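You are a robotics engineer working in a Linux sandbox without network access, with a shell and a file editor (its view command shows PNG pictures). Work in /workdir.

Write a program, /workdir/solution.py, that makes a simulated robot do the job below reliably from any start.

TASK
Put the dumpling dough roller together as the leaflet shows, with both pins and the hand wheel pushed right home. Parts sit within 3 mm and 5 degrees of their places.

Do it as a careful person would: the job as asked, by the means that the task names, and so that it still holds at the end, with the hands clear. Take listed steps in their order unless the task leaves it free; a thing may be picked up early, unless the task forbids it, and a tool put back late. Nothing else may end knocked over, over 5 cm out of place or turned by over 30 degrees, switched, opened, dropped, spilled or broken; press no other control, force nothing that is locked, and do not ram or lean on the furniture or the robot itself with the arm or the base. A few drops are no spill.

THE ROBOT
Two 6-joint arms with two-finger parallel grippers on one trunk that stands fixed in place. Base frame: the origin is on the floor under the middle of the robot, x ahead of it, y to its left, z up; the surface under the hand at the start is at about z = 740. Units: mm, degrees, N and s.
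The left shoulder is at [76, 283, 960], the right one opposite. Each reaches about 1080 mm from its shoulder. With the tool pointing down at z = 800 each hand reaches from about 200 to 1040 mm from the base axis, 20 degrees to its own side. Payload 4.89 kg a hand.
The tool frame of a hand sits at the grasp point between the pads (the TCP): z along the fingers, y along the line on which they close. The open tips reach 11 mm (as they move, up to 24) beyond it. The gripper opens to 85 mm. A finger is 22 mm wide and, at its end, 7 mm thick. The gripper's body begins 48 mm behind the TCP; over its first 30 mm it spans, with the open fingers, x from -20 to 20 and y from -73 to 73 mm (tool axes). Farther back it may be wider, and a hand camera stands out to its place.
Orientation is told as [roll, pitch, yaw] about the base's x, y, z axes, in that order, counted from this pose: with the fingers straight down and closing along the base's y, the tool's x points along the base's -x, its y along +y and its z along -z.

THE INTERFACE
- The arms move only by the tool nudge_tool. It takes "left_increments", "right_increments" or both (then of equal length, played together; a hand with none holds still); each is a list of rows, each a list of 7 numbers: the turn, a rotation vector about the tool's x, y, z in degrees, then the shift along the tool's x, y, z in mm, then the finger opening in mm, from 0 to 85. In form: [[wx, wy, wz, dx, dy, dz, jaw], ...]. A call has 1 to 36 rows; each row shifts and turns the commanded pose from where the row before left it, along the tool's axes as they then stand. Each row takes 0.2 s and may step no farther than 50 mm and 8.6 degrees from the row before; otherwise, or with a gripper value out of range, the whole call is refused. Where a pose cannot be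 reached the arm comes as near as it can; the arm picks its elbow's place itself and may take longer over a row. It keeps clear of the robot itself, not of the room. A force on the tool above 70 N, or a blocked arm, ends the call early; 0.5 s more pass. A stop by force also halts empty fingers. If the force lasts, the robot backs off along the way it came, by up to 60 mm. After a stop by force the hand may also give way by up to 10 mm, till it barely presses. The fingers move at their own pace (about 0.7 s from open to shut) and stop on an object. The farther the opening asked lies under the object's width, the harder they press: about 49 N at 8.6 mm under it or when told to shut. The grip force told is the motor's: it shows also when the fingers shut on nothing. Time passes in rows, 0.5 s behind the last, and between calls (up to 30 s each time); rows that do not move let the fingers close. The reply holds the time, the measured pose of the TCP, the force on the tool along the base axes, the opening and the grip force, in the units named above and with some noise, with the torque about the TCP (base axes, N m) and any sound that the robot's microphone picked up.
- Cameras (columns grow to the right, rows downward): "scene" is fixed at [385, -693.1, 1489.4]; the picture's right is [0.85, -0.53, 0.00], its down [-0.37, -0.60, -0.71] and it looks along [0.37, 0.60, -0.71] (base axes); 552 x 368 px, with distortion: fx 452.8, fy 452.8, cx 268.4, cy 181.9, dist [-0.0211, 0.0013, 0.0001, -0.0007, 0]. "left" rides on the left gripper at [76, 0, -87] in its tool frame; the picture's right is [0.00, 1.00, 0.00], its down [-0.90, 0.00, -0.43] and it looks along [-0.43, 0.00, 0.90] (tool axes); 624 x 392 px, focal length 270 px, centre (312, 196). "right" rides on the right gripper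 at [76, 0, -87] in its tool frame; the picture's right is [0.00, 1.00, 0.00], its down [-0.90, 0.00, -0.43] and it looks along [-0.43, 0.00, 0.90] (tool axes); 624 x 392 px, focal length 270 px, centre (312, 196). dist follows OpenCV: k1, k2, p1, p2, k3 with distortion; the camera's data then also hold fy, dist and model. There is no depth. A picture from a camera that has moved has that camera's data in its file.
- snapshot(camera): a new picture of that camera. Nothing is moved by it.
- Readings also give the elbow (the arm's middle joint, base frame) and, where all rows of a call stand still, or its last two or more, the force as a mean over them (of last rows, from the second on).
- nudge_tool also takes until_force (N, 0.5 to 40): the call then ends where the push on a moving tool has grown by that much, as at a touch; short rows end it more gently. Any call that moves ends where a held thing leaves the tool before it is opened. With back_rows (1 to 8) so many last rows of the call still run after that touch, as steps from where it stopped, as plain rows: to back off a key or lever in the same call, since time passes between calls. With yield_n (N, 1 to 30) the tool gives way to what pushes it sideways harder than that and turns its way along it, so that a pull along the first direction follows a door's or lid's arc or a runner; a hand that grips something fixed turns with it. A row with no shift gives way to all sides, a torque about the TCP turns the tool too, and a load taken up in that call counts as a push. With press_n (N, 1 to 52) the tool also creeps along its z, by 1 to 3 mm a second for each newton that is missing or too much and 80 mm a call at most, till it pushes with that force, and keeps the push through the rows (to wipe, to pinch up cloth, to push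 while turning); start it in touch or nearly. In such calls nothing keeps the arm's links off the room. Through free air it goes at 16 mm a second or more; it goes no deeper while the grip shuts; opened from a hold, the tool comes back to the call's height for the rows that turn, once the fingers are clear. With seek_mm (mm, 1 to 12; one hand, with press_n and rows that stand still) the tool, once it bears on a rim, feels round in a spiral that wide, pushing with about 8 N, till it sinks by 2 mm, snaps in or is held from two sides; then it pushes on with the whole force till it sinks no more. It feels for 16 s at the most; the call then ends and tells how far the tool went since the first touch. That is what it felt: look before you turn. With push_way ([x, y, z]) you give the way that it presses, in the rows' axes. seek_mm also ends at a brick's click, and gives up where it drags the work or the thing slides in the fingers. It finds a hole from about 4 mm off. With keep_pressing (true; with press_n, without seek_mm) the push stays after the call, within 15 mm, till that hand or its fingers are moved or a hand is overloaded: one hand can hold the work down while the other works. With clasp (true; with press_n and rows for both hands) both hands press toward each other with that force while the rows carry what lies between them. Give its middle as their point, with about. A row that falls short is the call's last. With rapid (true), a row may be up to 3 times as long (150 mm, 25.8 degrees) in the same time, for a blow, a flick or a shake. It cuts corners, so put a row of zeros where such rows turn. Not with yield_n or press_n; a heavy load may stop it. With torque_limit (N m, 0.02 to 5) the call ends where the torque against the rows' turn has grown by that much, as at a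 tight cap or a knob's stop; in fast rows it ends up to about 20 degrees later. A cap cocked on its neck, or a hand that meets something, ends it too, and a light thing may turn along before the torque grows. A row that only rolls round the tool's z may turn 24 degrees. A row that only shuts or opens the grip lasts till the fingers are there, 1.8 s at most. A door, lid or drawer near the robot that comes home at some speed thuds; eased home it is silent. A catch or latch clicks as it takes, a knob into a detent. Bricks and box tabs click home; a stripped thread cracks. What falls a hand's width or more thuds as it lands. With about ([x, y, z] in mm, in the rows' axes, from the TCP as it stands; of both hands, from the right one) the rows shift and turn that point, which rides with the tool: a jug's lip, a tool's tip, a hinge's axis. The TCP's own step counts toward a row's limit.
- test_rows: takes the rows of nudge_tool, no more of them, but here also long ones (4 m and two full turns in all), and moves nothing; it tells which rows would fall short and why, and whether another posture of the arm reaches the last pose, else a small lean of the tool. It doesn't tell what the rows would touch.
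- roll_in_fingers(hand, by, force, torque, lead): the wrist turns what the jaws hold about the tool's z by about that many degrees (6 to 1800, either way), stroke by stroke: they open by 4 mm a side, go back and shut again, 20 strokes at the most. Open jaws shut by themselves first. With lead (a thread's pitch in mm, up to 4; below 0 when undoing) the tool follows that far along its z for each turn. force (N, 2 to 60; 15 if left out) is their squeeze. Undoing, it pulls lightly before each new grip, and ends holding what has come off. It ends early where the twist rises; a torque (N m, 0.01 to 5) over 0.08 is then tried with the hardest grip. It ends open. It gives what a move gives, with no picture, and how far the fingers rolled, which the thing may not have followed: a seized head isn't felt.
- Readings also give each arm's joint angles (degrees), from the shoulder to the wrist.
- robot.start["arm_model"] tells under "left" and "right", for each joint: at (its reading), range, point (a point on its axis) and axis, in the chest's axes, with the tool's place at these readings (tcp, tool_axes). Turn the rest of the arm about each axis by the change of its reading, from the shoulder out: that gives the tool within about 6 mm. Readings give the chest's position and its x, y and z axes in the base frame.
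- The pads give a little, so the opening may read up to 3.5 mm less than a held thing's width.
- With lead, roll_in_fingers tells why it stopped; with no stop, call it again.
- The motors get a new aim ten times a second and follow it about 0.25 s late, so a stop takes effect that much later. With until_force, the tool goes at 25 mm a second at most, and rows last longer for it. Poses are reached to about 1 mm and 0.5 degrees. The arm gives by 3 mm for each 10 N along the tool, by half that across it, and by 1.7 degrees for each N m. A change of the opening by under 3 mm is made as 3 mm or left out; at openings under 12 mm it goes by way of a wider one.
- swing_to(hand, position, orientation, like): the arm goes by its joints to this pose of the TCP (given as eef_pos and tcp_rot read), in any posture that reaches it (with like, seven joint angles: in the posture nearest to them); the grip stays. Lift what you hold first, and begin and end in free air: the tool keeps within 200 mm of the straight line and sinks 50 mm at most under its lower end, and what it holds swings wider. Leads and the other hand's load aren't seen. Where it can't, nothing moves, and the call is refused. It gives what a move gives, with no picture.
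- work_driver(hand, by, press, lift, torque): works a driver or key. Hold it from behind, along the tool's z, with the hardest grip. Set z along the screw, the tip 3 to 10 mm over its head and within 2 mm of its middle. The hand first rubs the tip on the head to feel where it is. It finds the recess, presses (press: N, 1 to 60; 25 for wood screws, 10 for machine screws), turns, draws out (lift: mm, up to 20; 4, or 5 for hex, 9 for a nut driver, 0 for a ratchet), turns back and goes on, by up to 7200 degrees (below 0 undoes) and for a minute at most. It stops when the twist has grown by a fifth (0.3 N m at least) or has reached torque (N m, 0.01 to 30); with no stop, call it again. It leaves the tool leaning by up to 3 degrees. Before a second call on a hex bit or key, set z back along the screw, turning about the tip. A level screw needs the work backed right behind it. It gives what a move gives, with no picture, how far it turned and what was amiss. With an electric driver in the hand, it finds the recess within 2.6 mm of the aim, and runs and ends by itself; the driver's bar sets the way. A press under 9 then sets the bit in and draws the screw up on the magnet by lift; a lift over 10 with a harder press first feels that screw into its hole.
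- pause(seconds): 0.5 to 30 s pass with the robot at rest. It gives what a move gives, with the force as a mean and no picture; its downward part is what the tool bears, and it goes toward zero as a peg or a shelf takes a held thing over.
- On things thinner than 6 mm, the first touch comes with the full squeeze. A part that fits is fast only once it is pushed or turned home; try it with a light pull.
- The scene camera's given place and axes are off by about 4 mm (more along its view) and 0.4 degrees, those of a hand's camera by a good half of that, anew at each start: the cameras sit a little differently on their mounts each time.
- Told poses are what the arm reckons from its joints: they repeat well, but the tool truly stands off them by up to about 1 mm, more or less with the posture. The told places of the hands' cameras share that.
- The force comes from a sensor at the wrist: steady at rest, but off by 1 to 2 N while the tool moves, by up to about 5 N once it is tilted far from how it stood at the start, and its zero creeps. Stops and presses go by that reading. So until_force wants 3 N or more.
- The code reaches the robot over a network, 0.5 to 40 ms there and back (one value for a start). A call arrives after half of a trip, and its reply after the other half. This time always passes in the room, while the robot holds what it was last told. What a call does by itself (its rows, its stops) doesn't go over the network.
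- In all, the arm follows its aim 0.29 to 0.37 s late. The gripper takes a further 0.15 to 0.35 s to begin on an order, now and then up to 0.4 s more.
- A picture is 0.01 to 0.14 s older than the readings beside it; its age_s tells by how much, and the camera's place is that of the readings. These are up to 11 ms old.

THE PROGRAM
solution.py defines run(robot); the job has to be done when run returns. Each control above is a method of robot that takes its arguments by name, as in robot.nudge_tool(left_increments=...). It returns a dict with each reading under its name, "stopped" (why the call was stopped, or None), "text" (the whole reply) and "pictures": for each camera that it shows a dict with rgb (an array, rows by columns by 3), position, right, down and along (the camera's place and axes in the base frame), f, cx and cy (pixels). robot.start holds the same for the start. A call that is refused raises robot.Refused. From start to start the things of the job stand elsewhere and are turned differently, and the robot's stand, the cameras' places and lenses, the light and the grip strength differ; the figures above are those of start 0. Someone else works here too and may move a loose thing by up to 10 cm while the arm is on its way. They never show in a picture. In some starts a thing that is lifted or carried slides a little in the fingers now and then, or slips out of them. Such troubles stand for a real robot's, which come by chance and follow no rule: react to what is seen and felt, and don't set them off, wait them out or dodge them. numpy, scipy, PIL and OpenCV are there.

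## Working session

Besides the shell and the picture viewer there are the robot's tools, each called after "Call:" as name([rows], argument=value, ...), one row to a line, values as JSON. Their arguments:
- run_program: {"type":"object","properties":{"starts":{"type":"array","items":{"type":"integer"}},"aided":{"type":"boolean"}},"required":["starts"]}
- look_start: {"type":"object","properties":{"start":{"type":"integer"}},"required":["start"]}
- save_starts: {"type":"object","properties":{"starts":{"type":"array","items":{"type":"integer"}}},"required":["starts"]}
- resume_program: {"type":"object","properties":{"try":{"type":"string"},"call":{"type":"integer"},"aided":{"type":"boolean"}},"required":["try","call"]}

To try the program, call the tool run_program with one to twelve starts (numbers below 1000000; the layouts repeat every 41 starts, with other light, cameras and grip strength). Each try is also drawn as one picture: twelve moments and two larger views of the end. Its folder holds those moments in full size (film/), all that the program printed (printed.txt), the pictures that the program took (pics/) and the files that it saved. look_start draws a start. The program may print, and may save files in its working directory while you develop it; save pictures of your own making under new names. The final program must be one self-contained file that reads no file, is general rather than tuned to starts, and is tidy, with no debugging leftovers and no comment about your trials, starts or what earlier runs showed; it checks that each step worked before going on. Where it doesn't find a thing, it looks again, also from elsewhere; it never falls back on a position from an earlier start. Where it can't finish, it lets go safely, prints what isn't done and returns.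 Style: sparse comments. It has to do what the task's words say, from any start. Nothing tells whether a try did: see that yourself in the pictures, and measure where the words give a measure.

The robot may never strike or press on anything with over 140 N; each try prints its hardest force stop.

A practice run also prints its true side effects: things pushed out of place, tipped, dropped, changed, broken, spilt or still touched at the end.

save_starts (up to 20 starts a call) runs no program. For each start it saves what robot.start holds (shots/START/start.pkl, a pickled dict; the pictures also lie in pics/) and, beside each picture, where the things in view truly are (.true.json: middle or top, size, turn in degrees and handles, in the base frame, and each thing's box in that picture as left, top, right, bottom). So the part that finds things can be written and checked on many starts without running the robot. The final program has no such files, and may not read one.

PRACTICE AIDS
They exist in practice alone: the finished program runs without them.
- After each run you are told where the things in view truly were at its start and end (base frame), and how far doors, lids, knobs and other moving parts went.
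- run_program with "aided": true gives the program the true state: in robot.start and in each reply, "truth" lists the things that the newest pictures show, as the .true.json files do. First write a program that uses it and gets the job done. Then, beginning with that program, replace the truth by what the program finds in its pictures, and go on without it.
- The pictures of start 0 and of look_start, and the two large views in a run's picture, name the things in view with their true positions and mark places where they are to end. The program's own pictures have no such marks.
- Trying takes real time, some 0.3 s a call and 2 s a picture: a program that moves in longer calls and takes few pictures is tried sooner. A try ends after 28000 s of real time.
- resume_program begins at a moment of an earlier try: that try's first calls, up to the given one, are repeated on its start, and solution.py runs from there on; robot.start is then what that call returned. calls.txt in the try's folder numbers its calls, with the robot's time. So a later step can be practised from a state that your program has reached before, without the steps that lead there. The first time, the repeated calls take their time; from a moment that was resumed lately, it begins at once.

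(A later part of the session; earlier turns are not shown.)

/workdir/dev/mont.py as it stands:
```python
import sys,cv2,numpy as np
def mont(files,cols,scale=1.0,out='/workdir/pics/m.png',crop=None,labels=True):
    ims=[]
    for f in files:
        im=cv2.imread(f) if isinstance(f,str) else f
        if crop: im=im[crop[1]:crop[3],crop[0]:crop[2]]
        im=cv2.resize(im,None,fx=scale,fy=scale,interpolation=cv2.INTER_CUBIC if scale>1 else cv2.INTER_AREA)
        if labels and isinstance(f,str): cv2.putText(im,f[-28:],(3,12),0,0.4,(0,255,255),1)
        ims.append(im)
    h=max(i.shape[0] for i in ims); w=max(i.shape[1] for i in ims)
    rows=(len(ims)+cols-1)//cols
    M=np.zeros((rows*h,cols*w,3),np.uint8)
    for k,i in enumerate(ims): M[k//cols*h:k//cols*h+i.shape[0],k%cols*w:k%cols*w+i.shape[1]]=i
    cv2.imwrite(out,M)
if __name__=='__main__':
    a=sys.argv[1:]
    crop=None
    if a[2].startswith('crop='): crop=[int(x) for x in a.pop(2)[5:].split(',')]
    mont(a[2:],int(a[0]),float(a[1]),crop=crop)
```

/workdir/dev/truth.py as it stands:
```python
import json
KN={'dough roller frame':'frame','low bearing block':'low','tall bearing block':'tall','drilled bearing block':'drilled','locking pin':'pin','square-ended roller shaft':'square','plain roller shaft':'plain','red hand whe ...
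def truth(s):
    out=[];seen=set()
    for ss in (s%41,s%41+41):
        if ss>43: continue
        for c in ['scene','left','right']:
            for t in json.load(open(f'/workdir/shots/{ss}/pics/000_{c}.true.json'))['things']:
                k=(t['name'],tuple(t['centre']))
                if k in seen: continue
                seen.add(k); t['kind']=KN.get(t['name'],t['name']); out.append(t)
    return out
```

```bash
cd /workdir && cat src/g_bench.py src/d_arm.py src/c_kin.py
```

```text
# ---------------------------------------------------------------- knowing the bench

SURVEY = [(470, 440, 0, 0), (680, 620, -90, 0), (740, 470, 0, 15), (640, 330, 90, 0),
          (660, 30, 90, 0), (740, 160, -10, 15), (680, 340, -90, 0), (450, 130, 0, 0)]
DETOURS = ((0, 0, 0), (-30, -70, 25), (-40, 60, -25))
GROUPS = (["wheel", "green", "yellow"], 2 * list(BLOCKS), ["square", "plain", "tray"], ["pin", "pin"])
SPANS = (190, 240, 300, 380)
ON_TABLE, BY_FRAME = (1.5, 1.5, 0.6, 1, 1, 2), (1.5, 1.5, 1, 0.15, 0.15, 0.5)


class Trouble(Exception):
    """A step did not go as planned."""


class Bench:
    """The two arms and what is known of the things before them."""

    def __init__(self, robot):
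        self.arms = [Arm(robot, hand) for hand in HANDS]
        self.things, self.top, self.seen_frame, self.seats, self.tours = [], None, None, seats(), 0

    @property
    def frame(self):
        return next(t for t in self.things if t.kind == "frame")

    def besides(self, *things):
        return [t for t in self.things if t not in things]

    def other(self, arm):
        return self.arms[arm is self.arms[0]]

    def way_to(self, arm, goal):
        return route(arm, goal, self.besides(arm.load) + self.other(arm).bodies(), arm.load and (arm.load.shape, arm.hold))

    def travel(self, arm, goal, way=None):
        way = way or self.way_to(arm, goal)
        if way is None:
            raise Trouble("no free way for the arm")
        if not arm.go(*way, step=30 if arm.load else 45):
            note("travel stopped", arm.stopped, arm.pose, arm.force)  #DEV
            raise Trouble("the arm was stopped on its way")

    def reach(self, arm, goal):
        """Sends an empty hand to the goal if it can get there."""
        way = self.way_to(arm, goal)
        return way is not None and arm.go(*way)

    def park(self, arm):
        """Takes the arm out of the way. A part that it holds is kept low over the place that it came from."""
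        home = arm.rest if arm.load else shift(450, 520 * arm.side, 1060) @ DOWN
        if apart(arm.aim, home)[0] < 20:
            return
        for _ in range(4):
            way = self.way_to(arm, home)
            if way:
                break
            note("  backing out")  #DEV
            arm.go(moved(arm.aim, 30 * (Z if arm.load else -arm.aim[:3, 2])), until_force=10, step=10)
        self.travel(arm, home, way)

    def tour(self):
        """Pictures of the whole bench from above, by each hand that is free; each tour has other viewpoints."""
        pictures, (dx, dy, dyaw) = [], DETOURS[self.tours % len(DETOURS)]
        self.tours += 1
        for arm in self.arms:
            if arm.load:
                continue
            other = self.other(arm)
            self.park(other)
            for k, (x, y, yaw, pitch) in enumerate(SURVEY):
                T = shift(x + dx, (y + dy) * arm.side, 1130) @ turn(Z, (yaw + dyaw) * arm.side) @ turn(Y, -pitch) @ DOWN @ pose(-CAMERA[:3, 3])
                if not np.isfinite(arm.chain.strain(T)):
                    continue
                if other.load:
                    if not (has_room(hand_shape(85), T, other.bodies(), 45) and self.reach(arm, T)):
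                        continue
                elif arm.aim[2, 3] < 1020 or k == 0:
                    self.travel(arm, T)
                else:
                    arm.go(*arm.sweep(arm.aim, T), jaw=85)
                pictures.append(self.look(arm) if other.load else arm.look())
        return pictures

    def move_frame(self, T):
        change = shift(*T[:2, 3], TABLE) @ turn(Z, heading(T[:2, 0])) @ inv(self.frame.T)
        for thing in [self.frame] + [t for t in self.things if t.built]:
            thing.T = change @ thing.T

    def missing(self, kinds):
        return [kind for kind, n in Counter(kinds).items() for _ in range(n - sum(t.kind == kind for t in self.things))]

    def belied(self, thing, pictures):
        """Whether new pictures show that a thing has gone; if it has not, its pose is refreshed."""
        others, again = self.besides(thing), Thing(thing.kind, thing.T)
        if sum(p.shows(apply(thing.T, thing.shape.inside), others).mean() for p in pictures
               if np.linalg.norm(p.T[:3, 3] - thing.middle) < 520) < 1.5:
            return False
        settle(again, pictures, others)
        if again.score < 0.85 * thing.score or apart(thing.T, again.T)[0] > 3: note("  again", thing.kind, thing.score, again.score, *apart(thing.T, again.T))  #DEV
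        if again.score < 0.8 * thing.score:
            return True
        if thing is self.frame:
            self.move_frame(again.T)
        else:
            thing.T = again.T
        return False

    def find_furniture(self, pictures):
        """Finds the leaflet's stand, the frame and both boards; adds more pictures where these do not do."""
        for _ in DETOURS:
            volume, fixed = Volume(pictures), []
            for kinds in (["stand"], ["frame"], ["board", "board"]):
                fixed += find(kinds, volume, fixed)
            if len(fixed) == 4:
                break
            pictures += self.tour()
        else:
            raise Trouble("the frame, the boards and the leaflet are not all to be seen")
        fit(fixed, pictures, [], FLAT, (6, 5, 4, 3, 2.5, 2, 2), slack=0.4, calibrate=True)
        fixed[0].kind, fixed[0].shape = "leaflet", SHAPES["leaflet"]
        fixed[2:] = [Thing(f"{hand} board", shift(*b.T[:2, 3], TABLE) @ turn(Z, heading(b.T[:2, 0]) % 180 - 180))
                     for hand, b in zip(HANDS, sorted(fixed[2:], key=lambda b: -b.T[1, 3]))]
        self.things, self.top = fixed, volume.top

    def survey(self):
        """Looks over the bench and finds whatever is not known, or is no longer where it was."""
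        pictures, first = self.tour(), not self.things
        if first:
            self.find_furniture(pictures)
        else:
            loads = [arm.load for arm in self.arms]
            self.things = [t for t in self.things if t.built or t in loads or t.shape.radius > 110 or not self.belied(t, pictures)]
            if self.belied(self.frame, pictures):
                others = [t for t in self.besides(self.frame) if not t.built]
                for frame in find(["frame"], Volume(pictures, others, self.top), others, 0.3):
                    self.move_frame(frame.T)
        volume = None
        for kinds in filter(None, map(self.missing, GROUPS)):
            volume = Volume(pictures, self.things, self.top) if volume is None or "pin" in kinds else volume
            self.things += find(kinds, volume, self.things)
        if first:
            fit(self.things, pictures, [], [FLAT if t.shape.radius > 110 else (3,) * 6 for t in self.things], (2.5, 2, 2, 2),
                slack=0.4, calibrate=True)
            for arm in self.arms:
                arm.calibrated = True
        note("survey", *[f"{t.kind} {t.score:.2f}" for t in self.things if t.score], self.missing(sum(GROUPS, [])))  #DEV

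    def look(self, arm):
        picture = arm.look()
        picture.clear &= ~picture.cover([(t.shape, t.T) for t in self.other(arm).bodies()], 3)
        return picture

    def post(self, arm, part, marks, side, busy=(), spans=SPANS, avoid=()):
        """Sends the arm where it can watch marks on a part while the other tool passes through the `busy` poses.

        It looks from about `side`, and from no direction that it is to `avoid`.
        """
        other = self.other(arm)
        rivals = [t for T in (other.pose, *busy) for t in other.bodies(T)]
        views = lookouts(arm, marks, side, self.besides(part), rivals, spans)
        for T in itertools.islice((T for T in views if all(angle((T @ CAMERA)[:3, 2], way) > 35 for way in avoid)), 6):
            if self.reach(arm, T):
                note("  posted", apply(T, CAMERA[:3, 3]) - marks.mean(0), side)  #DEV
                return True
        return False

    def watch(self, part, marks, side, spans=SPANS, avoid=()):
        """Posts a free hand, the nearer one if it can, with the other out of the way."""
        for arm in sorted(self.arms, key=lambda arm: np.linalg.norm(arm.pose[:3, 3] - marks[0])):
            if not arm.load:
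                self.park(self.other(arm))
                if self.post(arm, part, marks, side, (), spans, avoid):
                    return arm
        raise Trouble(f"the {part.kind} part cannot be looked at")

    def sight(self, thing, pictures, spread, axes=None):
        """Fits the thing to close pictures and tells how well it is borne out."""
        others, expected = self.besides(thing), thing.T
        axes = pose(thing.middle) if axes is None else axes
        search(thing, pictures, others, np.array(spread), axes)
        fit([thing], pictures, others, spread, (2.5, 2, 1.5, 1.5), [axes], [expected])
        return judge(thing, pictures, others)

    def sees_frame(self, arm):
        c = apply(inv(arm.pose @ CAMERA) @ self.frame.T, self.frame.shape.sparse)
        share = (np.abs(c[:, :2]) < c[:, 2:] * (1.1, 0.7)).all(1).mean()
        note("  share", share)  #DEV
        return share > 0.35

    def measure(self, part, pictures, spread, axes):
        """Fits a part and the frame together and gives the part's score. `seen_frame` is where the first picture has the frame."""
        others, expected, frames = self.besides(self.frame, part), [self.frame.T, part.T], []
        for picture in pictures:
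            frames.append(Thing("frame", self.frame.T))
            search(frames[-1], [picture], others + [part], np.array((2, 2, 1, 0.1, 0.1, 0.6)))
            fit(frames[-1:], [picture], others + [part], BY_FRAME, (2.5, 2), expected=expected[:1])
            picture.error = inv(picture.T) @ frames[0].T @ inv(frames[-1].T) @ picture.T
        frame = frames[0]
        search(part, pictures, others + [frame], np.array(spread), axes)
        fit([frame, part], pictures, others, [BY_FRAME, spread], (2.5, 2, 1.5, 1.5, 1.5), [pose(frame.middle), axes], expected,
            [0.7, 1.5][:len(pictures)])
        score = judge(part, pictures, others + [frame])
        if max(judge(frame, [p], others + [part]) for p in pictures) < 0.5:
            note("  no frame", *[judge(frame, [p], others + [part]) for p in pictures])  #DEV
            raise Trouble("the frame is not where it was")
        if np.any(np.greater(apart(frame.T, self.frame.T), (3, 1))):
            note("  FRAME MOVED", inv(self.frame.T) @ frame.T)  #DEV
            self.move_frame(frame.T)
        self.seen_frame = frame.T
        return score


class Arm:
    """One arm. `aim` is where its tool stands when nothing pushes on it; rows are reckoned from there."""

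    def __init__(self, robot, hand):
        self.robot, self.hand = robot, hand
        self.side = 1 if hand == "left" else -1
        self.chain = Chain(np.add(robot.start["chest position"], (60, 420 * self.side, 0)))
        self.mount, self.skew, self.calibrated = np.eye(4), np.eye(4), False
        self.tone = table_tone(robot.start["pictures"][hand]["rgb"])
        self.read(robot.start)
        self.aim, self.jaw = self.pose, 85.0
        self.load, self.hold, self.grip, self.rest = None, None, None, None

    def read(self, reply):
        def get(name):
            return np.array(reply[f"{self.hand}_{name}"], float)

        self.told = pose(get("eef_pos"), Rotation.from_euler("xyz", get("tcp_rot"), degrees=True).as_matrix()) @ DOWN
        self.pose = self.told @ self.skew
        self.force, self.width, self.stopped = get("wrist_force"), float(get("width")), reply["stopped"]
        for line in reply["text"].split("\n"):  #DEV
            if line.startswith("heard"): note("  TEXT", line[:200])  #DEV

    def look(self):
        """Takes a picture; from then on the tool's pose is reckoned as that picture has it."""
        picture = Picture(self.robot.snapshot(camera=self.hand)["pictures"][self.hand], self)
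        self.skew = inv(self.told) @ picture.tool
        self.aim, self.pose = self.aim @ inv(self.pose) @ picture.tool, picture.tool
        if self.load:
            self.load.T = self.pose @ self.hold
        return picture

    def bodies(self, T=None):
        """The hand and the forearm as things, with the tool at T or where it is."""
        T = self.pose if T is None else T
        found, q = [Thing("hand", T, hand_shape(self.width))], self.chain.joints(T)
        if np.isfinite(q).all():
            centres, radii = self.chain.balls(q)
            radii[:8] += ARM_GUARD
            ball = unit(np.delete(box(*[(-1, 0, 1)] * 3), 13, axis=0))
            limbs = [np.vstack([centres[k] + radii[k] * ball for k in ends]) for ends in ((0, 7), (8, 11), (12, 15), (16, 17))]
            found.append(Thing("arm", np.eye(4), Shape(limbs, spacing=40.0)))
        return found

    def go(self, *poses, jaw=None, step=45.0, rest=1, free=True, **options):
        """Moves along straight lines through the poses. False where the move was stopped or fell short."""
        self.jaw = float(np.clip(self.jaw if jaw is None else jaw, 0, 85))
        track = [self.aim]
        for goal in poses:
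            start = track[-1]
            mm, degrees = apart(start, goal)
            n = int(max(mm / step, degrees / min(8.0, step / 3))) + 1
            track += [between(start, goal, (k + 1) / n) for k in range(n)]
        if poses and apart(*track[-2:])[0] > 15:
            track.insert(-1, between(*track[-2:], 0.75))
        track += track[-1:] * rest
        for k in range(0, len(track) - 1, 36):
            part = track[k:k + 37]
            rows = [np.r_[np.roll(untwist(inv(a) @ b), 3), self.jaw].tolist() for a, b in zip(part, part[1:])]
            self.read(self.robot.nudge_tool(**{f"{self.hand}_increments": rows}, **options))
            mm, degrees = apart(part[-1], self.pose)
            if self.stopped or free and (mm > 15 or degrees > 6):
                self.aim = self.pose
                return False
        self.aim = track[-1]
        if free:
            self.aim = between(self.aim, self.pose, 0.5 if mm < 1.5 and degrees < 1 else 1)
        return True

    def feel(self, way, width):
        """Presses lightly along `way` and feels round for the opening."""
        rows = [[0.0] * 6 + [self.jaw]] * 2
        self.read(self.robot.nudge_tool(**{f"{self.hand}_increments": rows}, press_n=8, seek_mm=width,
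                                        push_way=(way @ self.pose[:3, :3]).tolist()))
        self.aim = self.pose

    def sweep(self, start, goal):
        """The poses on the way that turns every joint evenly."""
        a, b = self.chain.joints(start), self.chain.joints(goal)
        if not np.isfinite(a + b).all():
            return [between(start, goal, t) for t in np.linspace(0, 1, 12)[1:]]
        n = int(max(apart(start, goal)[0] / 36, np.abs(a - b).max() / 7, apart(start, goal)[1] / 7)) + 1
        return [self.chain.tool(q) for q in np.linspace(a, b, n + 1)[1:-1]] + [goal]


# ---------------------------------------------------------------- arms and hands

UPPER_ARM, FOREARM, WRIST_SIDE, WRIST_STEP, WRIST_TO_TCP = 425.0, 392.2, 134.0, 100.0, 242.0
ARM_GUARD = 45.0
JOINT_LOW = np.array([-100.0, -45, 8, 20, 22, -168])
JOINT_HIGH = np.array([100.0, 105, 155, 215, 158, 168])
DOWN = pose(rot=np.diag([-1.0, 1, -1]))
CAMERA = pose((76, 0, -87), Rotation.from_matrix([[0, -0.9026, -0.4305], [1, 0, 0], [0, -0.4305, 0.9026]]).as_matrix())


class Chain:
    """Closed-form kinematics of one arm, elbow up. Joint angles are in degrees."""

    def __init__(self, base):
        self.base, self.side = np.array(base, float), np.sign(base[1])

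    def joints(self, T):
        """Joint angles for a pose or a stack of poses; NaN out of reach."""
        x, z = T[..., :3, 0], T[..., :3, 2]
        w = T[..., :3, 3] - WRIST_TO_TCP * z - self.base
        with np.errstate(invalid="ignore"):
            yaw = np.arctan2(w[..., 1], w[..., 0]) + np.arcsin(self.side * WRIST_SIDE / np.hypot(w[..., 0], w[..., 1]))
            out = np.stack([np.cos(yaw), np.sin(yaw), 0 * yaw], -1)
            across = np.cross(Z, out)
            step = unit(np.cross(z, across))
            w = w - WRIST_STEP * step
            r, h = (w * out).sum(-1), w[..., 2]
            elbow = np.arccos((r * r + h * h - UPPER_ARM ** 2 - FOREARM ** 2) / (2 * UPPER_ARM * FOREARM))
            lift = np.arctan2(r, h) - np.arctan2(FOREARM * np.sin(elbow), UPPER_ARM + FOREARM * np.cos(elbow))
            pitch = lift + elbow + np.arctan2(step[..., 2], (step * out).sum(-1))
            swivel = np.arccos(-self.side * (z * across).sum(-1))
        roll = self.side * np.arctan2((np.cross(step, x) * z).sum(-1), -(step * x).sum(-1))
        return np.degrees(np.stack([-self.side * yaw, lift, elbow, pitch, swivel, roll], -1))

    def links(self, q):
        """The elbow, the two wrist points and the tool pose."""
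        yaw, lift, elbow, pitch, swivel, roll = np.radians(q)
        out = np.array([np.cos(yaw), -self.side * np.sin(yaw), 0])
        across = np.cross(Z, out)
        a = self.base + UPPER_ARM * (np.sin(lift) * out + np.cos(lift) * Z)
        b = a + FOREARM * (np.sin(lift + elbow) * out + np.cos(lift + elbow) * Z)
        step = np.cos(pitch - lift - elbow) * out + np.sin(pitch - lift - elbow) * Z
        c = b - self.side * WRIST_SIDE * across
        z = np.sin(swivel) * np.cross(across, step) - self.side * np.cos(swivel) * across
        x = -np.cos(roll) * step + self.side * np.sin(roll) * np.cross(z, step)
        return a, b, c, pose(c + WRIST_STEP * step + WRIST_TO_TCP * z, np.c_[x, np.cross(z, x), z])

    def tool(self, q):
        return self.links(q)[3]

    def balls(self, q):
        """Centres and radii of balls that cover the forearm and the wrist."""
        a, b, c, T = self.links(q)
        wrist = apply(T, (0, 0, -WRIST_TO_TCP))
        centres = np.vstack([np.linspace(a, b, 8), np.linspace(b + 0.25 * (b - c), c, 4),
                             np.linspace(c + 0.3 * (c - wrist), wrist, 4), apply(T, [(0, 0, -200), (0, 0, -270)])])
        return centres, np.r_[np.full(8, 55.0), np.full(10, 50.0)]

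    def strain(self, T):
        """A cost that grows toward the ends of the joint ranges and is infinite beyond them."""
        q = self.joints(T)
        slack = np.nan_to_num(np.minimum(q - JOINT_LOW, JOINT_HIGH - q), nan=-1.0)
        cost = (np.clip(1 - slack / [10, 10, 25, 15, 20, 12], 0, 1) ** 2).sum(-1) * 2
        return np.where((slack > 0).all(-1), cost, np.inf)


def tip_reach(opening):
    """How far the finger tips stand beyond the TCP."""
    return np.sqrt(56.0 ** 2 - (opening / 2 - 7) ** 2) - 32.2


def hand_shape(opening, built={}):
    opening = int(round(np.clip(opening, 0, 85)))
    if opening not in built:
        y, tip = opening / 2, tip_reach(opening)
        corner = np.interp(opening, (0, 25, 58, 85), (61, 66, 69, 71)), np.interp(opening, (0, 25, 85), (-60, -66, -86))
        solids = [prism(0, (-16, 16), [(s * a, b) for s in (-1, 1) for a, b in ((19, -48), (43, -78), (38, -100))]),
                  lathe(2, [(-99, 38), (-200, 38)], sides=12), box((-55, -29), (-16, 16), (-121, -84)),
                  apply(CAMERA, box((-13, 13), (-14, 14), (-26, -1))),
                  prism(1, (-5, 5), [(36, -116), (36, -127), (72, -111), (68, -102)])]
        for s in (-1, 1):
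            solids.append(box((-11, 11), (s * y, s * (y + 7.3)), (tip - 37.5, tip)))
            solids.append(box((-8, 8), (s * (y + 7.3), s * (y + 14)), (tip - 42, tip - 6.5)))
            joints = [(y + 5.7, tip - 46), (13.2, -78)]
            solids.append(np.vstack([ring(0, x, 6.2, (s * a, b), 8) for x in (-19.5, 19.5) for a, b in joints]))
            outer = [(y + 6, tip - 41), (y + 30, tip - 43), (y + 33, tip - 50), corner, (corner[0] - 3, corner[1] - 9), (38, -90)]
            solids.append(prism(0, (-14, 14), [(s * a, b) for a, b in outer]))
        built[opening] = Shape(solids, spacing=6.0)
    return built[opening]
```

```bash
cd /workdir && cat src/a_geom.py src/b_models.py; cat dev/dry.py; cat dev/env.py
```

```text
"""Assembles the dumpling dough roller with two arms and their hand cameras."""
import functools
import itertools
from collections import Counter

import cv2
import numpy as np
from scipy import ndimage
from scipy.spatial import ConvexHull
from scipy.spatial.transform import Rotation

X, Y, Z = np.eye(3)
HANDS = ("left", "right")


# ---------------------------------------------------------------- poses

def unit(v):
    return v / np.maximum(np.linalg.norm(v, axis=-1, keepdims=True), 1e-9)


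def pose(p=(0, 0, 0), rot=np.eye(3)):
    T = np.eye(4)
    T[:3, :3], T[:3, 3] = rot, p
    return T


def shift(x=0.0, y=0.0, z=0.0):
    return pose((x, y, z))


def turn(axis, degrees):
    return pose(rot=Rotation.from_rotvec(np.radians(degrees) * np.asarray(axis, float)).as_matrix())


def twist(v):
    """Pose from a shift (mm) and a rotation vector (degrees)."""
    return pose(v[:3], Rotation.from_rotvec(np.radians(v[3:])).as_matrix())


def untwist(T):
    return np.r_[T[:3, 3], np.degrees(Rotation.from_matrix(T[:3, :3]).as_rotvec())]


def inv(T):
    return pose(-T[:3, :3].T @ T[:3, 3], T[:3, :3].T)


def apply(T, pts):
    return np.asarray(pts, float) @ T[:3, :3].T + T[:3, 3]


def moved(T, by):
    return pose(T[:3, 3] + by, T[:3, :3])


def apart(A, B):
    v = untwist(inv(A) @ B)
    return np.linalg.norm(v[:3]), np.linalg.norm(v[3:])


def between(A, B, t):
    v = untwist(inv(A) @ B)
    return A @ twist(v * t)


def heading(v):
    return np.degrees(np.arctan2(v[1], v[0]))


def angle(a, b):
    return np.degrees(np.arccos(np.clip(unit(a) @ unit(b), -1, 1)))


def swing(a, b):
    """The least rotation that takes direction a to direction b."""
    return turn(unit(np.cross(a, b)), angle(a, b))


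# ---------------------------------------------------------------- shapes

def box(xs, ys, zs):
    return np.array(list(itertools.product(xs, ys, zs)), float)


def ring(axis, at, radius, centre=(0, 0), sides=24):
    t = (np.arange(sides) + 0.5) * 2 * np.pi / sides
    flat = np.c_[centre[0] + radius * np.cos(t), centre[1] + radius * np.sin(t)]
    return np.insert(flat, axis, at, axis=1)


def lathe(axis, profile, centre=(0, 0), sides=24):
    return np.vstack([ring(axis, at, r, centre, sides) for at, r in profile])


def prism(axis, ends, outline):
    return np.vstack([np.insert(np.array(outline, float), axis, at, axis=1) for at in ends])


def loop(pts):
    return np.vstack([pts, pts[:1]])


def oblong(axis, at, us, vs):
    return loop(prism(axis, [at], [(us[0], vs[0]), (us[1], vs[0]), (us[1], vs[1]), (us[0], vs[1])]))


def along_line(a, b, spacing):
    n = max(1, int(round(np.linalg.norm(b - a) / spacing)))
    return a + (np.arange(n)[:, None] + 0.5) / n * (b - a)


class Shape:
    """A union of convex solids, with points along its edges and along drawn lines."""

    def __init__(self, solids, lines=(), spacing=3.0):
        self.solids, planes, rows = [], [], []
        for pts in solids:
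            hull = ConvexHull(pts)
            self.solids.append(pts[hull.vertices])
            planes.append(hull.equations[np.unique(hull.equations.round(4) + 0.0, axis=0, return_index=True)[1]])
            normals = hull.equations[:, :3]
            for i, k in np.ndindex(hull.neighbors.shape):
                j = hull.neighbors[i, k]
                if i < j and normals[i] @ normals[j] < 0.9999:
                    a, b = pts[np.delete(hull.simplices[i], k)]
                    rows += [np.r_[p, unit(b - a), normals[i], normals[j]] for p in along_line(a, b, spacing)]
        self.planes = np.vstack(planes)
        self.first = np.cumsum([0] + [len(p) for p in planes[:-1]])
        self.corners = np.vstack(self.solids)
        self.low, self.high = self.corners.min(0), self.corners.max(0)
        self.middle = (self.low + self.high) / 2
        self.radius = np.linalg.norm(self.corners - self.middle, axis=1).max()
        rows = np.array(rows)
        self.skin = np.vstack([rows[:, :3], self.corners])
        p, t, n1, n2 = np.split(rows, 4, axis=1)
        sharp = (n1 * n2).sum(1) < 0.75
        # an edge of one solid is an edge of the union unless a neighbour continues it flush or buries it
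        filled = sum(self.distance(p + 0.1 * (np.cos(a) * n1 + np.sin(a) * np.cross(t, n1))) < 0
                     for a in (np.arange(12) + 0.5) * np.pi / 6)
        keep = np.where(sharp, (filled != 6) & (filled < 12), filled <= 6)
        drawn = np.array([np.r_[q, unit(b - a), np.zeros(6)] for line in lines
                          for a, b in zip(line, line[1:]) for q in along_line(a, b, spacing)]).reshape(-1, 12)
        self.points, self.tangents, self.side1, self.side2 = np.split(np.vstack([rows[keep], drawn]), 4, axis=1)
        self.sharp = np.r_[sharp[keep], np.ones(len(drawn), bool)]
        self.coloured = np.ones(len(self.points), bool)

    def distance(self, pts):
        """A lower bound of each point's distance; negative inside."""
        return np.maximum.reduceat(pts @ self.planes[:, :3].T + self.planes[:, 3], self.first, axis=1).min(1)

    def hides(self, eye, pts, margin=-0.15):
        start = self.planes[:, :3] @ eye + self.planes[:, 3] - margin
        rate = (pts - eye) @ self.planes[:, :3].T
        rate[np.abs(rate) < 1e-9] = 1e-9
        t = -start / rate
        enter = np.maximum.reduceat(np.where(rate < 0, t, 0), self.first, axis=1)
        leave = np.minimum.reduceat(np.where(rate > 0, t, 1), self.first, axis=1)
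        return (np.maximum(enter, 0) < np.minimum(leave, 1)).any(1)

    def rim(self, eye):
        ray = eye - self.points
        return (ray * self.side1).sum(1) * (ray * self.side2).sum(1) < 0

    def inside(self):
        pts = np.random.default_rng(0).uniform(self.low, self.high, (4000, 3))
        return pts[self.distance(pts) < 0][:70]

    def sparse(self):
        return np.vstack([self.inside[:30], self.skin[::len(self.skin) // 250 + 1]])

    def marks(self):
        return self.skin[::len(self.skin) // 40 + 1]

    def beside(self, T):
        """Points just outside the footprint of the shape when it stands at T."""
        corners, back = apply(T, self.corners), inv(T)
        pts = np.random.default_rng(0).uniform(corners.min(0) - (14, 14, 0), corners.max(0) + (14, 14, 0), (3000, 3))
        pts = pts[self.distance(apply(back, pts)) < 14]
        return pts[~self.hides(apply(back, 1e5 * Z), apply(back, pts - 300 * Z), 4.0)][:70]


# ---------------------------------------------------------------- the parts, each turned as it is built in
# Frame axes: x toward the hand wheel, y away from the label, z up.

def frame_shape():
    solids = [box((-70, 70), (-75, 75), (0, 8))]
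    solids += [box((-70, 70), (s * 30.5, s * 75), (8, 11)) for s in (-1, 1)]
    lines = [oblong(2, 11.0, (-45, 45), (-72, -42.3))]
    for sx in (-1, 1):
        solids.append(box((sx * 43.2, sx * 70), (-30.5, 30.5), (8, 11)))
        solids.append(box((sx * 47.3, sx * 65), (-37.9, 37.9), (11, 50)))
        solids.append(box((sx * 47.3, sx * 65), (-16.75, 16.75), (50, 55.7)))
        for sy in (-1, 1):
            solids.append(box((sx * 51, sx * 65), (sy * 16.75, sy * 37.9), (50, 146.7)))
            solids.append(box((sx * 47.3, sx * 51), (sy * 16.75, sy * 27.2), (50, 146.7)))
            solids.append(box((sx * 47.3, sx * 51), (sy * 33, sy * 37.9), (50, 146.7)))
            lines += [loop(ring(1, sy * y, 4.8, (sx * 56.2, 134.8), 10)) for y in (16.75, 37.9)]
    return Shape(solids, lines)


def block_shape(height, seats, hole=None):
    """Seats: -1 for a half-round seat below, 1 for one on top."""
    h = height / 2
    solids = [box((-12.4, 12.4), (s * 7.5, s * 15.9), (-h, h)) for s in (-1, 1)]
    solids += [box((sx * 9.9, sx * 12.4), (sy * 15.9, sy * 20.8), (-h, h)) for sx in (-1, 1) for sy in (-1, 1)]
    arc = np.radians([0, 36, 72, 108, 144, 180])
    for a, b in zip(arc, arc[1:]):
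        solids.append(prism(0, (-12.4, 12.4), [(7.5 * np.cos(t), s * (h - 7.5 * np.sin(t) * (s in seats)))
                                               for t in (a, b) for s in (-1, 1)]))
    lines = [loop(ring(1, y, 4.9, (0, hole), 10)) for y in (-15.9, 15.9) if hole is not None]
    return Shape(solids, lines, spacing=2.0)


def roller_shape(square):
    solids = [lathe(0, [(-41.6, 21), (41.6, 21)], sides=32), lathe(0, [(-82, 20.5), (-72, 20.5)]),
              lathe(0, [(-72, 7), (-41.6, 7)], sides=16), lathe(0, [(41.6, 7), (74.5 if square else 70, 7)], sides=16)]
    if square:
        solids.append(np.vstack([box((74.5, 97.5), (-5, 5), (-5, 5)), box([100], (-3.5, 3.5), (-3.5, 3.5))]))
    return Shape(solids)


def shaft_end_shape():
    square = np.vstack([box((74.5, 97.5), (-5, 5), (-5, 5)), box([100], (-3.5, 3.5), (-3.5, 3.5))])
    return Shape([lathe(0, [(64, 7), (74.5, 7)], sides=16), square], spacing=1.0)


def pin_shape():
    shape = Shape([lathe(1, [(-54.5, 11.7), (-28.5, 11.7)]), lathe(1, [(-28.5, 4), (47, 4), (54.5, 2)], sides=16)], spacing=2.0)
    shape.inside, shape.coloured = box([0], np.arange(-25, 52, 2), [0]), shape.points[:, 1] > -28
    return shape


def tray_shape():
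    def outline(z, inset):
        x, y = 42.5 - inset, 29 - inset
        return [(x, y, z), (-x, y, z), (-x, -y, z), (x, -y, z)]

    rims = np.array([outline(-12, 1.2), outline(11, 0), outline(11, 2.5), outline(-12, 3.7)])
    walls = [rims[:, [k, k - 1]].reshape(-1, 3) for k in range(4)]
    return Shape(walls + [np.array(outline(-12, 3.7) + outline(-10, 3.6))])


def plate_shape(window):
    lo, hi = window
    return Shape([box((-50, 50), (-2, 2), (-59, lo)), box((-50, 50), (-2, 2), (hi, 59))]
                 + [box((s * 41, s * 50), (-2, 2), (lo, hi)) for s in (-1, 1)])


def wheel_shape():
    handle = lathe(0, [(7.4, 5.8), (42, 8.8), (48.5, 8), (51.5, 5)], (0, -43), 16)
    hole = [oblong(0, x, (-5.5, 5.5), (-5.5, 5.5)) for x in (-10.5, 10.5)]
    return Shape([lathe(0, [(-4.5, 59.5), (7.4, 59.5)], sides=48), lathe(0, [(-10.5, 15), (10.5, 15)]), handle], hole)


def board_shape(holders=()):
    return Shape([box((-125, 125), (-155, 155), (0, 7))]
                 + [box((x - dx, x + dx), (y - dy, y + dy), (7, top)) for x, y, dx, dy, top in holders], spacing=6.0)


def stand_shape():
    """The leaflet as it is searched for: its face, with free room to either side and before it."""
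    def on_face(xs):
        return np.array([(x, 0.545 * z - 95, z) for x in xs for z in (12, 45, 78, 110)])

    shape = Shape([prism(0, (-210, 210), [(-96, 0), (50, 268), (94, 0)])], spacing=8.0)
    shape.inside = np.vstack([on_face((-200, -190, -100, 0, 100, 190, 200)), box(range(-180, 181, 40), [-90], [4])])
    around = np.vstack([on_face((-228, -218, 218, 228)), box(range(-200, 201, 25), [-108], [4])])
    shape.beside = lambda T: apply(T, around)
    return shape


def leaflet_shape():
    return Shape([prism(0, (-210, 210), [(-96, 0), (50, 268), (53, 266), (-91, 0)]), box((-210, 210), (-94, 94), (0, 2)),
                  prism(0, (-122, 122), [(-94, 0), (30, 228), (89, 0)])], spacing=8.0)


WINDOWS = {"yellow": (-20.5, -9.7), "green": (-29.5, -0.8)}
ROLLER_HOLDERS = [(x, y, 4, 13, 37) for x in (-63, 45.5) for y in (35, 115)]
OTHER_HOLDERS = ([(x, y, 9, 3, 27) for x in (40, 98) for y in (-113, -63.5)] + [(x, -137, 5, 5, 15) for x in (40, 98)]
                 + [(x, y, 6, 7.5, 27) for x in (-100, -30) for y in (0, 90)] + [(55, y, 13, 6, 47) for y in (52, 118)])
SHAPES = {"frame": frame_shape(), "tray": tray_shape(), "low": block_shape(16, [1]),
          "tall": block_shape(44, [-1, 1]), "drilled": block_shape(30, [-1], 3.8),
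          "square": roller_shape(True), "plain": roller_shape(False), "pin": pin_shape(),
          **{kind: plate_shape(window) for kind, window in WINDOWS.items()}, "wheel": wheel_shape(), "shaft": shaft_end_shape(),
          "stand": stand_shape(), "leaflet": leaflet_shape(),
          "board": board_shape(), "left board": board_shape(ROLLER_HOLDERS), "right board": board_shape(OTHER_HOLDERS)}
TABLE = 740.0


class Thing:
    def __init__(self, kind, T, shape=None):
        self.kind, self.T, self.shape, self.score, self.built = kind, T, shape or SHAPES[kind], 0.0, False

    @property
    def middle(self):
        return apply(self.T, self.shape.middle)
"""python3 dev/dry.py [-v] layouts...: the job without physics or pictures"""
exec(open('/workdir/dev/env.py').read()); exec(open('/workdir/dev/synth.py').read())
V='-v' in sys.argv; LOG=[]
_note=note
def note(*a):
    if V: _note(*a)
    if str(a[0]).strip() in('TROUBLE','GAVE UP'): LOG.append(f'{CUR[0]}: {a[1]}')

    if a[0]=='awkward' and a[1].max()>7: LOG.append(str(a[1].round()))
    if a[0]=='  options': LOG.append(' '.join(str(np.round(x)) for x in a[1:]))
    if a[0]=='  push' and 'hand' not in CUR[0]: LOG.append(f'push {CUR[0]}')
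    if len(a)>4 and str(a[4])=='short' and not a[0].startswith(' ') and (a[1]>4): LOG.append(f'{CUR[0]} {a[1]:.1f} {a[2]}')
CUR=['']; CH=['']
def keep(job,name): CUR[0]=name.replace(' block','').replace(' on the','').replace(' side','')
START=Fake(loadlog('012_start0')[0][2]).start
def layout(s):
    fs=sorted(glob.glob('/workdir/dev/worlds/%d.pkl'%s))
    if fs:
        th,top=pickle.load(open(fs[0],'rb')); return [Thing(*t) for t in th],top
    T=synth(s); F=T[0]; B=[t for t in T if 'board' in t.kind]
    lb=[t for t in B if t.kind=='left board']; rb=[t for t in B if t.kind=='right board']
    if not lb: lb=[Thing('left board',moved(rb[0].T,(0,590,0)))]; T+=lb
    if not rb: T.append(Thing('right board',moved(lb[0].T,(0,-590,0))))
    x,y=lb[0].T[:2,3]-(0,295)
    T.insert(0,Thing('leaflet',shift(x+278,y,TABLE)@turn(Z,-90)))
    return T,np.array([(x-435,y-725),(x+380,y-725),(x+380,y+725),(x-435,y+725)])
class Sim:
    Refused=RuntimeError
    def __init__(s):
        s.start=START; s.stop=None; s.rows=0
    def nudge_tool(s,until_force=None,**kw):
        hand='left' if 'left_increments' in kw else 'right'; arm=s.job.arms[HANDS.index(hand)]; T=arm.pose; w=arm.width; st=None
        for r in kw[hand+'_increments']:
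            s.rows+=1
            assert np.linalg.norm(r[:3])<=8.6 and np.linalg.norm(r[3:6])<=50 and 0<=r[6]<=85,r
            T=T@twist(np.roll(r[:6],3)); w=max(r[6],s.width if arm.load or s.picking and (apart(T,s.picking)[0]<3 or s.part is s.job.frame) else 0)
            if until_force and arm.load and s.stop is not None:
                over=((T@arm.hold)[:3,3]-s.stop[0][:3,3])@s.stop[1]
                if over>0: T=moved(T,-over*s.stop[1]); st='force'
            if not np.isfinite(arm.chain.strain(T)): LOG.append(f'{CUR[0]}: out of reach {T[:3,3].round()}'); 
            for t in s.job.things+s.job.other(arm).bodies():
                if t is arm.load or t is s.part: continue
                d=nearest(hand_shape(w),T,t,0.)
                if arm.load and not until_force and not s.seating: d=min(d,nearest(arm.load.shape,T@arm.hold,t,0.)+2)
                if d<-0.5 and not (until_force and not arm.load): LOG.append(f'{CUR[0]}: HIT {t.kind} {d:.0f}')
            if st: break
        rep={'stopped':st,'text':''}
        rep.update({hand+'_eef_pos':T[:3,3],hand+'_tcp_rot':Rotation.from_matrix((T@inv(DOWN))[:3,:3]).as_euler('xyz',degrees=True),hand+'_wrist_force':np.zeros(3),hand+'_width':w})
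        return rep
class Dry(Job):
    def look(s,arm):
        if arm.load: arm.load.T=arm.pose@arm.hold
        return Thing('low',arm.pose@CAMERA)
    def sight(s,thing,*a): return 1.
    true=None
    def measure(s,part,*a):
        if s.true is not None: part.T=s.true
        s.seen_frame=s.frame.T; return 1.
    def survey(s): pass
    def pick(s,move,part):
        R.width=move.width; R.picking=None; R.part=part; R.seating=True
        class P:
            def __bool__(_): return True
        R.picking=Pose(part.T@move.pull@move.G); 
        try: Job.pick(s,move,part)
        finally: R.picking=None; R.seating=False
    def drag_frame(s,arm,tools):
        R.width=POSTS_WIDTH; R.part=s.frame; R.picking=Pose(tools[0]); LOG.append('drag '+arm.hand)
        try: Job.drag_frame(s,arm,tools)
        finally: R.picking=None
    def pass_on(s,move): R.stop=move.target,-Z; R.part=move.arm.load; Job.pass_on(s,move)
    def insert(s,move,seat): R.stop=move.target,s.frame.T[:3,:3]@seat.way; R.part=move.arm.load; Job.insert(s,move,seat)
    def inspect(s,seat,watchers):
        part=seat.entered
        if seat.way[2]<-.5: part.T=s.frame.T@seat.fitting(inv(s.frame.T)@part.T)
        s.true=part.T
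        try: return Job.inspect(s,seat,watchers)
        finally: s.true=None
    def post(s,*a):
        ok=Job.post(s,*a)
        if not ok: LOG.append(f'{CUR[0]}: no eye')
        return ok
class Pose(np.ndarray):
    def __new__(c,a): return np.asarray(a).view(c)
    def __bool__(s): return True
def dry(s,first=0):
    global R,J
    R=Sim(); R.picking=R.part=None; R.seating=False; R.width=0; J=R.job=Dry(R); J.things,J.top=layout(s); LOG.clear(); t0=time.time()
    for t in J.things: t.score=.8
    globals().get('TWEAK',lambda J:0)(J)
    if first==0 or first==14: J.make_room()
    for k,seat in enumerate(J.seats):
        if first==14: break
        parts=[t for t in J.things if t.kind==seat.kind and not t.built]
        if not parts: LOG.append('unseen '+seat.kind); continue
        try:
            if k>=first: J.fill(seat)
        except Trouble as e: pass
        if not seat.part:
            p=next((a.load for a in J.arms if a.load),parts[0]); p.T=J.frame.T@seat.T; p.built=True
            for a in J.arms:
                a.load=None; a.aim=a.pose=shift(450,520*a.side,1060)@DOWN
    print(s,untwist(J.frame.T)[[0,1,5]].round(),f'{time.time()-t0:.0f}s','; '.join(dict.fromkeys(LOG)),flush=True)
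if __name__=='__main__' and sys.argv[0].endswith('dry.py'):
    first=[int(a[2:]) for a in sys.argv[1:] if a.startswith('-f')]
    for s in [int(a) for a in sys.argv[1:] if a.isdigit()]: dry(s,*first)
import os; os.environ['OMP_NUM_THREADS']=os.environ['OPENBLAS_NUM_THREADS']='1'
import sys,glob,pickle,time,json
sys.path.insert(0,'/workdir/dev')
for _f in sorted(glob.glob('/workdir/src/*.py')): exec(compile(open(_f).read(),_f,'exec'))
from mont import mont
from truth import truth,KN
np.set_printoptions(precision=2,suppress=True,linewidth=170)
def rundir(run): return sorted(glob.glob(f'/workdir/runs/{run}'))[-1]
def loadlog(run):
    d=rundir(run); out=[]
    with open(d+'/log.pkl','rb') as f:
        while True:
            try: out.append(pickle.load(f))
            except EOFError: break
    files=[f for f in sorted(glob.glob(d+'/pics/*.png'),key=lambda f:int(f.split('/')[-1].split('_')[0])) if '/000_' not in f]
    files=files[len(files)-sum(len(r['pictures']) for n,k,r in out[1:]):]
    for n,kw,rep in out:
        for c,p in rep['pictures'].items():
            p['file']=f'{d}/pics/000_{c}.png' if n=='start' else files.pop(0)
    return out
def withrgb(p): return dict(p,rgb=cv2.imread(p['file'])[...,::-1].copy())
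class Fake:
    def __init__(s,start): s.start=dict(start,pictures={c:withrgb(start['pictures'][c]) if c in start['pictures'] and os.path.exists(start['pictures'][c]['file']) else dict(rgb=np.zeros((240,8,3),np.uint8)) for c in HANDS})
def loadpics(run,first=0,last=None,arms=None):
    L=loadlog(run); arms=arms or {h:Arm(Fake(L[0][2]),h) for h in HANDS}; P=[]; k=0
    for n,kw,rep in L[1:]:
        if n=='snapshot':
            (h,p),=rep['pictures'].items()
            if k>=first and (last is None or k<last): P.append(Picture(withrgb(p),arms[h])); P[-1].file=p['file']; P[-1].eef=arms[h].pose
            k+=1
        elif 'left_width' in rep:
            for a in arms.values(): a.read(rep)
    return arms,P
def draw(p,things,k=2,crop=None,gamma=.7,col=(255,0,255)):
    im=cv2.resize((255*(cv2.imread(p.file)/255.)**gamma).astype(np.uint8),None,fx=k,fy=k,interpolation=cv2.INTER_CUBIC)
    for t in things:
        s=p.edges(t,[o for o in things if o is not t])
        if s is None: continue
        for u,n in zip(s[1],s[2]):
            d=n[::-1]*(1,-1)*.6
            cv2.line(im,tuple(((u-d+.5)*k*8-4).astype(int)),tuple(((u+d+.5)*k*8-4).astype(int)),col,1,cv2.LINE_AA,3)
    return im if crop is None else im[int(crop[1]*k):int(crop[3]*k),int(crop[0]*k):int(crop[2]*k)]
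PAL={'table':(60,110,60),'board':(130,70,70),'brass':(0,200,255),'wood':(30,80,150),'red':(0,0,255),'green':(0,255,0),'pale':(255,255,255),'dark':(200,0,200)}
def classes(p): return (np.clip(sum(p.maps[c][...,None]/255.*np.array(v) for c,v in PAL.items()),0,255)*(.3+.7*(p.clear>0))[...,None]).astype(np.uint8)
def world(s):
    arms,P=loadpics(f'012_start{s}'); P=P[1:9]+P[10:]
    th,m,er,top=pickle.load(open(f'/workdir/dev/world{s}.pkl','rb'))
    for h in HANDS: arms[h].mount=m[h]
    for p,e in zip(P,er): p.error=e
    return arms,P,[Thing(*t) for t in th],top
def around(P,T,at,n=3,w=60):
    probe=Thing('low',pose(at)); out=[]
    for p in best_views(probe,P,[],n):
        u=np.clip(p.project(np.array(at,float)),w,(624-w,392-w)).astype(int); c=(u[0]-w,u[1]-w,u[0]+w,u[1]+w)
        out.append(draw(p,T,3,c))
    return out
def states(run):
    out=[]
    with open(rundir(run)+'/states.pkl','rb') as f:
        while True:
            try: out.append(pickle.load(f))
            except EOFError: break
    return out
def revive(st,start):
    job=Job.__new__(Job); job.things=[]; job.top=st['top']; job.seats=seats(); job.tours=1; job.seen_frame=None; job.arms=[Arm(start,h) for h in HANDS]
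    for d in st['things']: t=Thing(d['kind'],d['T']); vars(t).update(d); job.things.append(t)
    for a,d in zip(job.arms,st['arms']): vars(a).update(d); a.load=None if d['load'] is None else job.things[d['load']]; a.grip=d.get('grip') and Move(**{k:v for k,v in dict(d['grip'],arm=a).items() if k!='then'})
    for s,i in zip(job.seats,st['seats']): s.part=None if i is None else job.things[i]
    return job
def note(*a): str(a[0]).strip()=='TEXT' or print(*[untwist(v).round(1) if isinstance(v,np.ndarray) and v.shape==(4,4) else round(v,2) if isinstance(v,float) else v for v in a])
def scene(run,name,pics):
    """job at the last state called name; pictures by number p (as in notes)"""
    L=loadlog(run); S=states(run); st=S[name] if isinstance(name,int) else [s for s in S if s['name'].startswith(name)][-1]; job=revive(st,Fake(L[0][2])); P={}; k=0
    for n,kw,rep in L[1:]:
        if n=='snapshot':
            k+=1; (h,p),=rep['pictures'].items()
            if k in pics: P[k]=Picture(withrgb(p),job.arms[HANDS.index(h)]); P[k].file=p['file']; P[k].truth=rep.get('truth'); P[k].told_eef=P[k].arm.told
        elif 'left_width' in rep:
            for a in job.arms: a.read(rep)
    return job,[P[k] for k in pics]
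```

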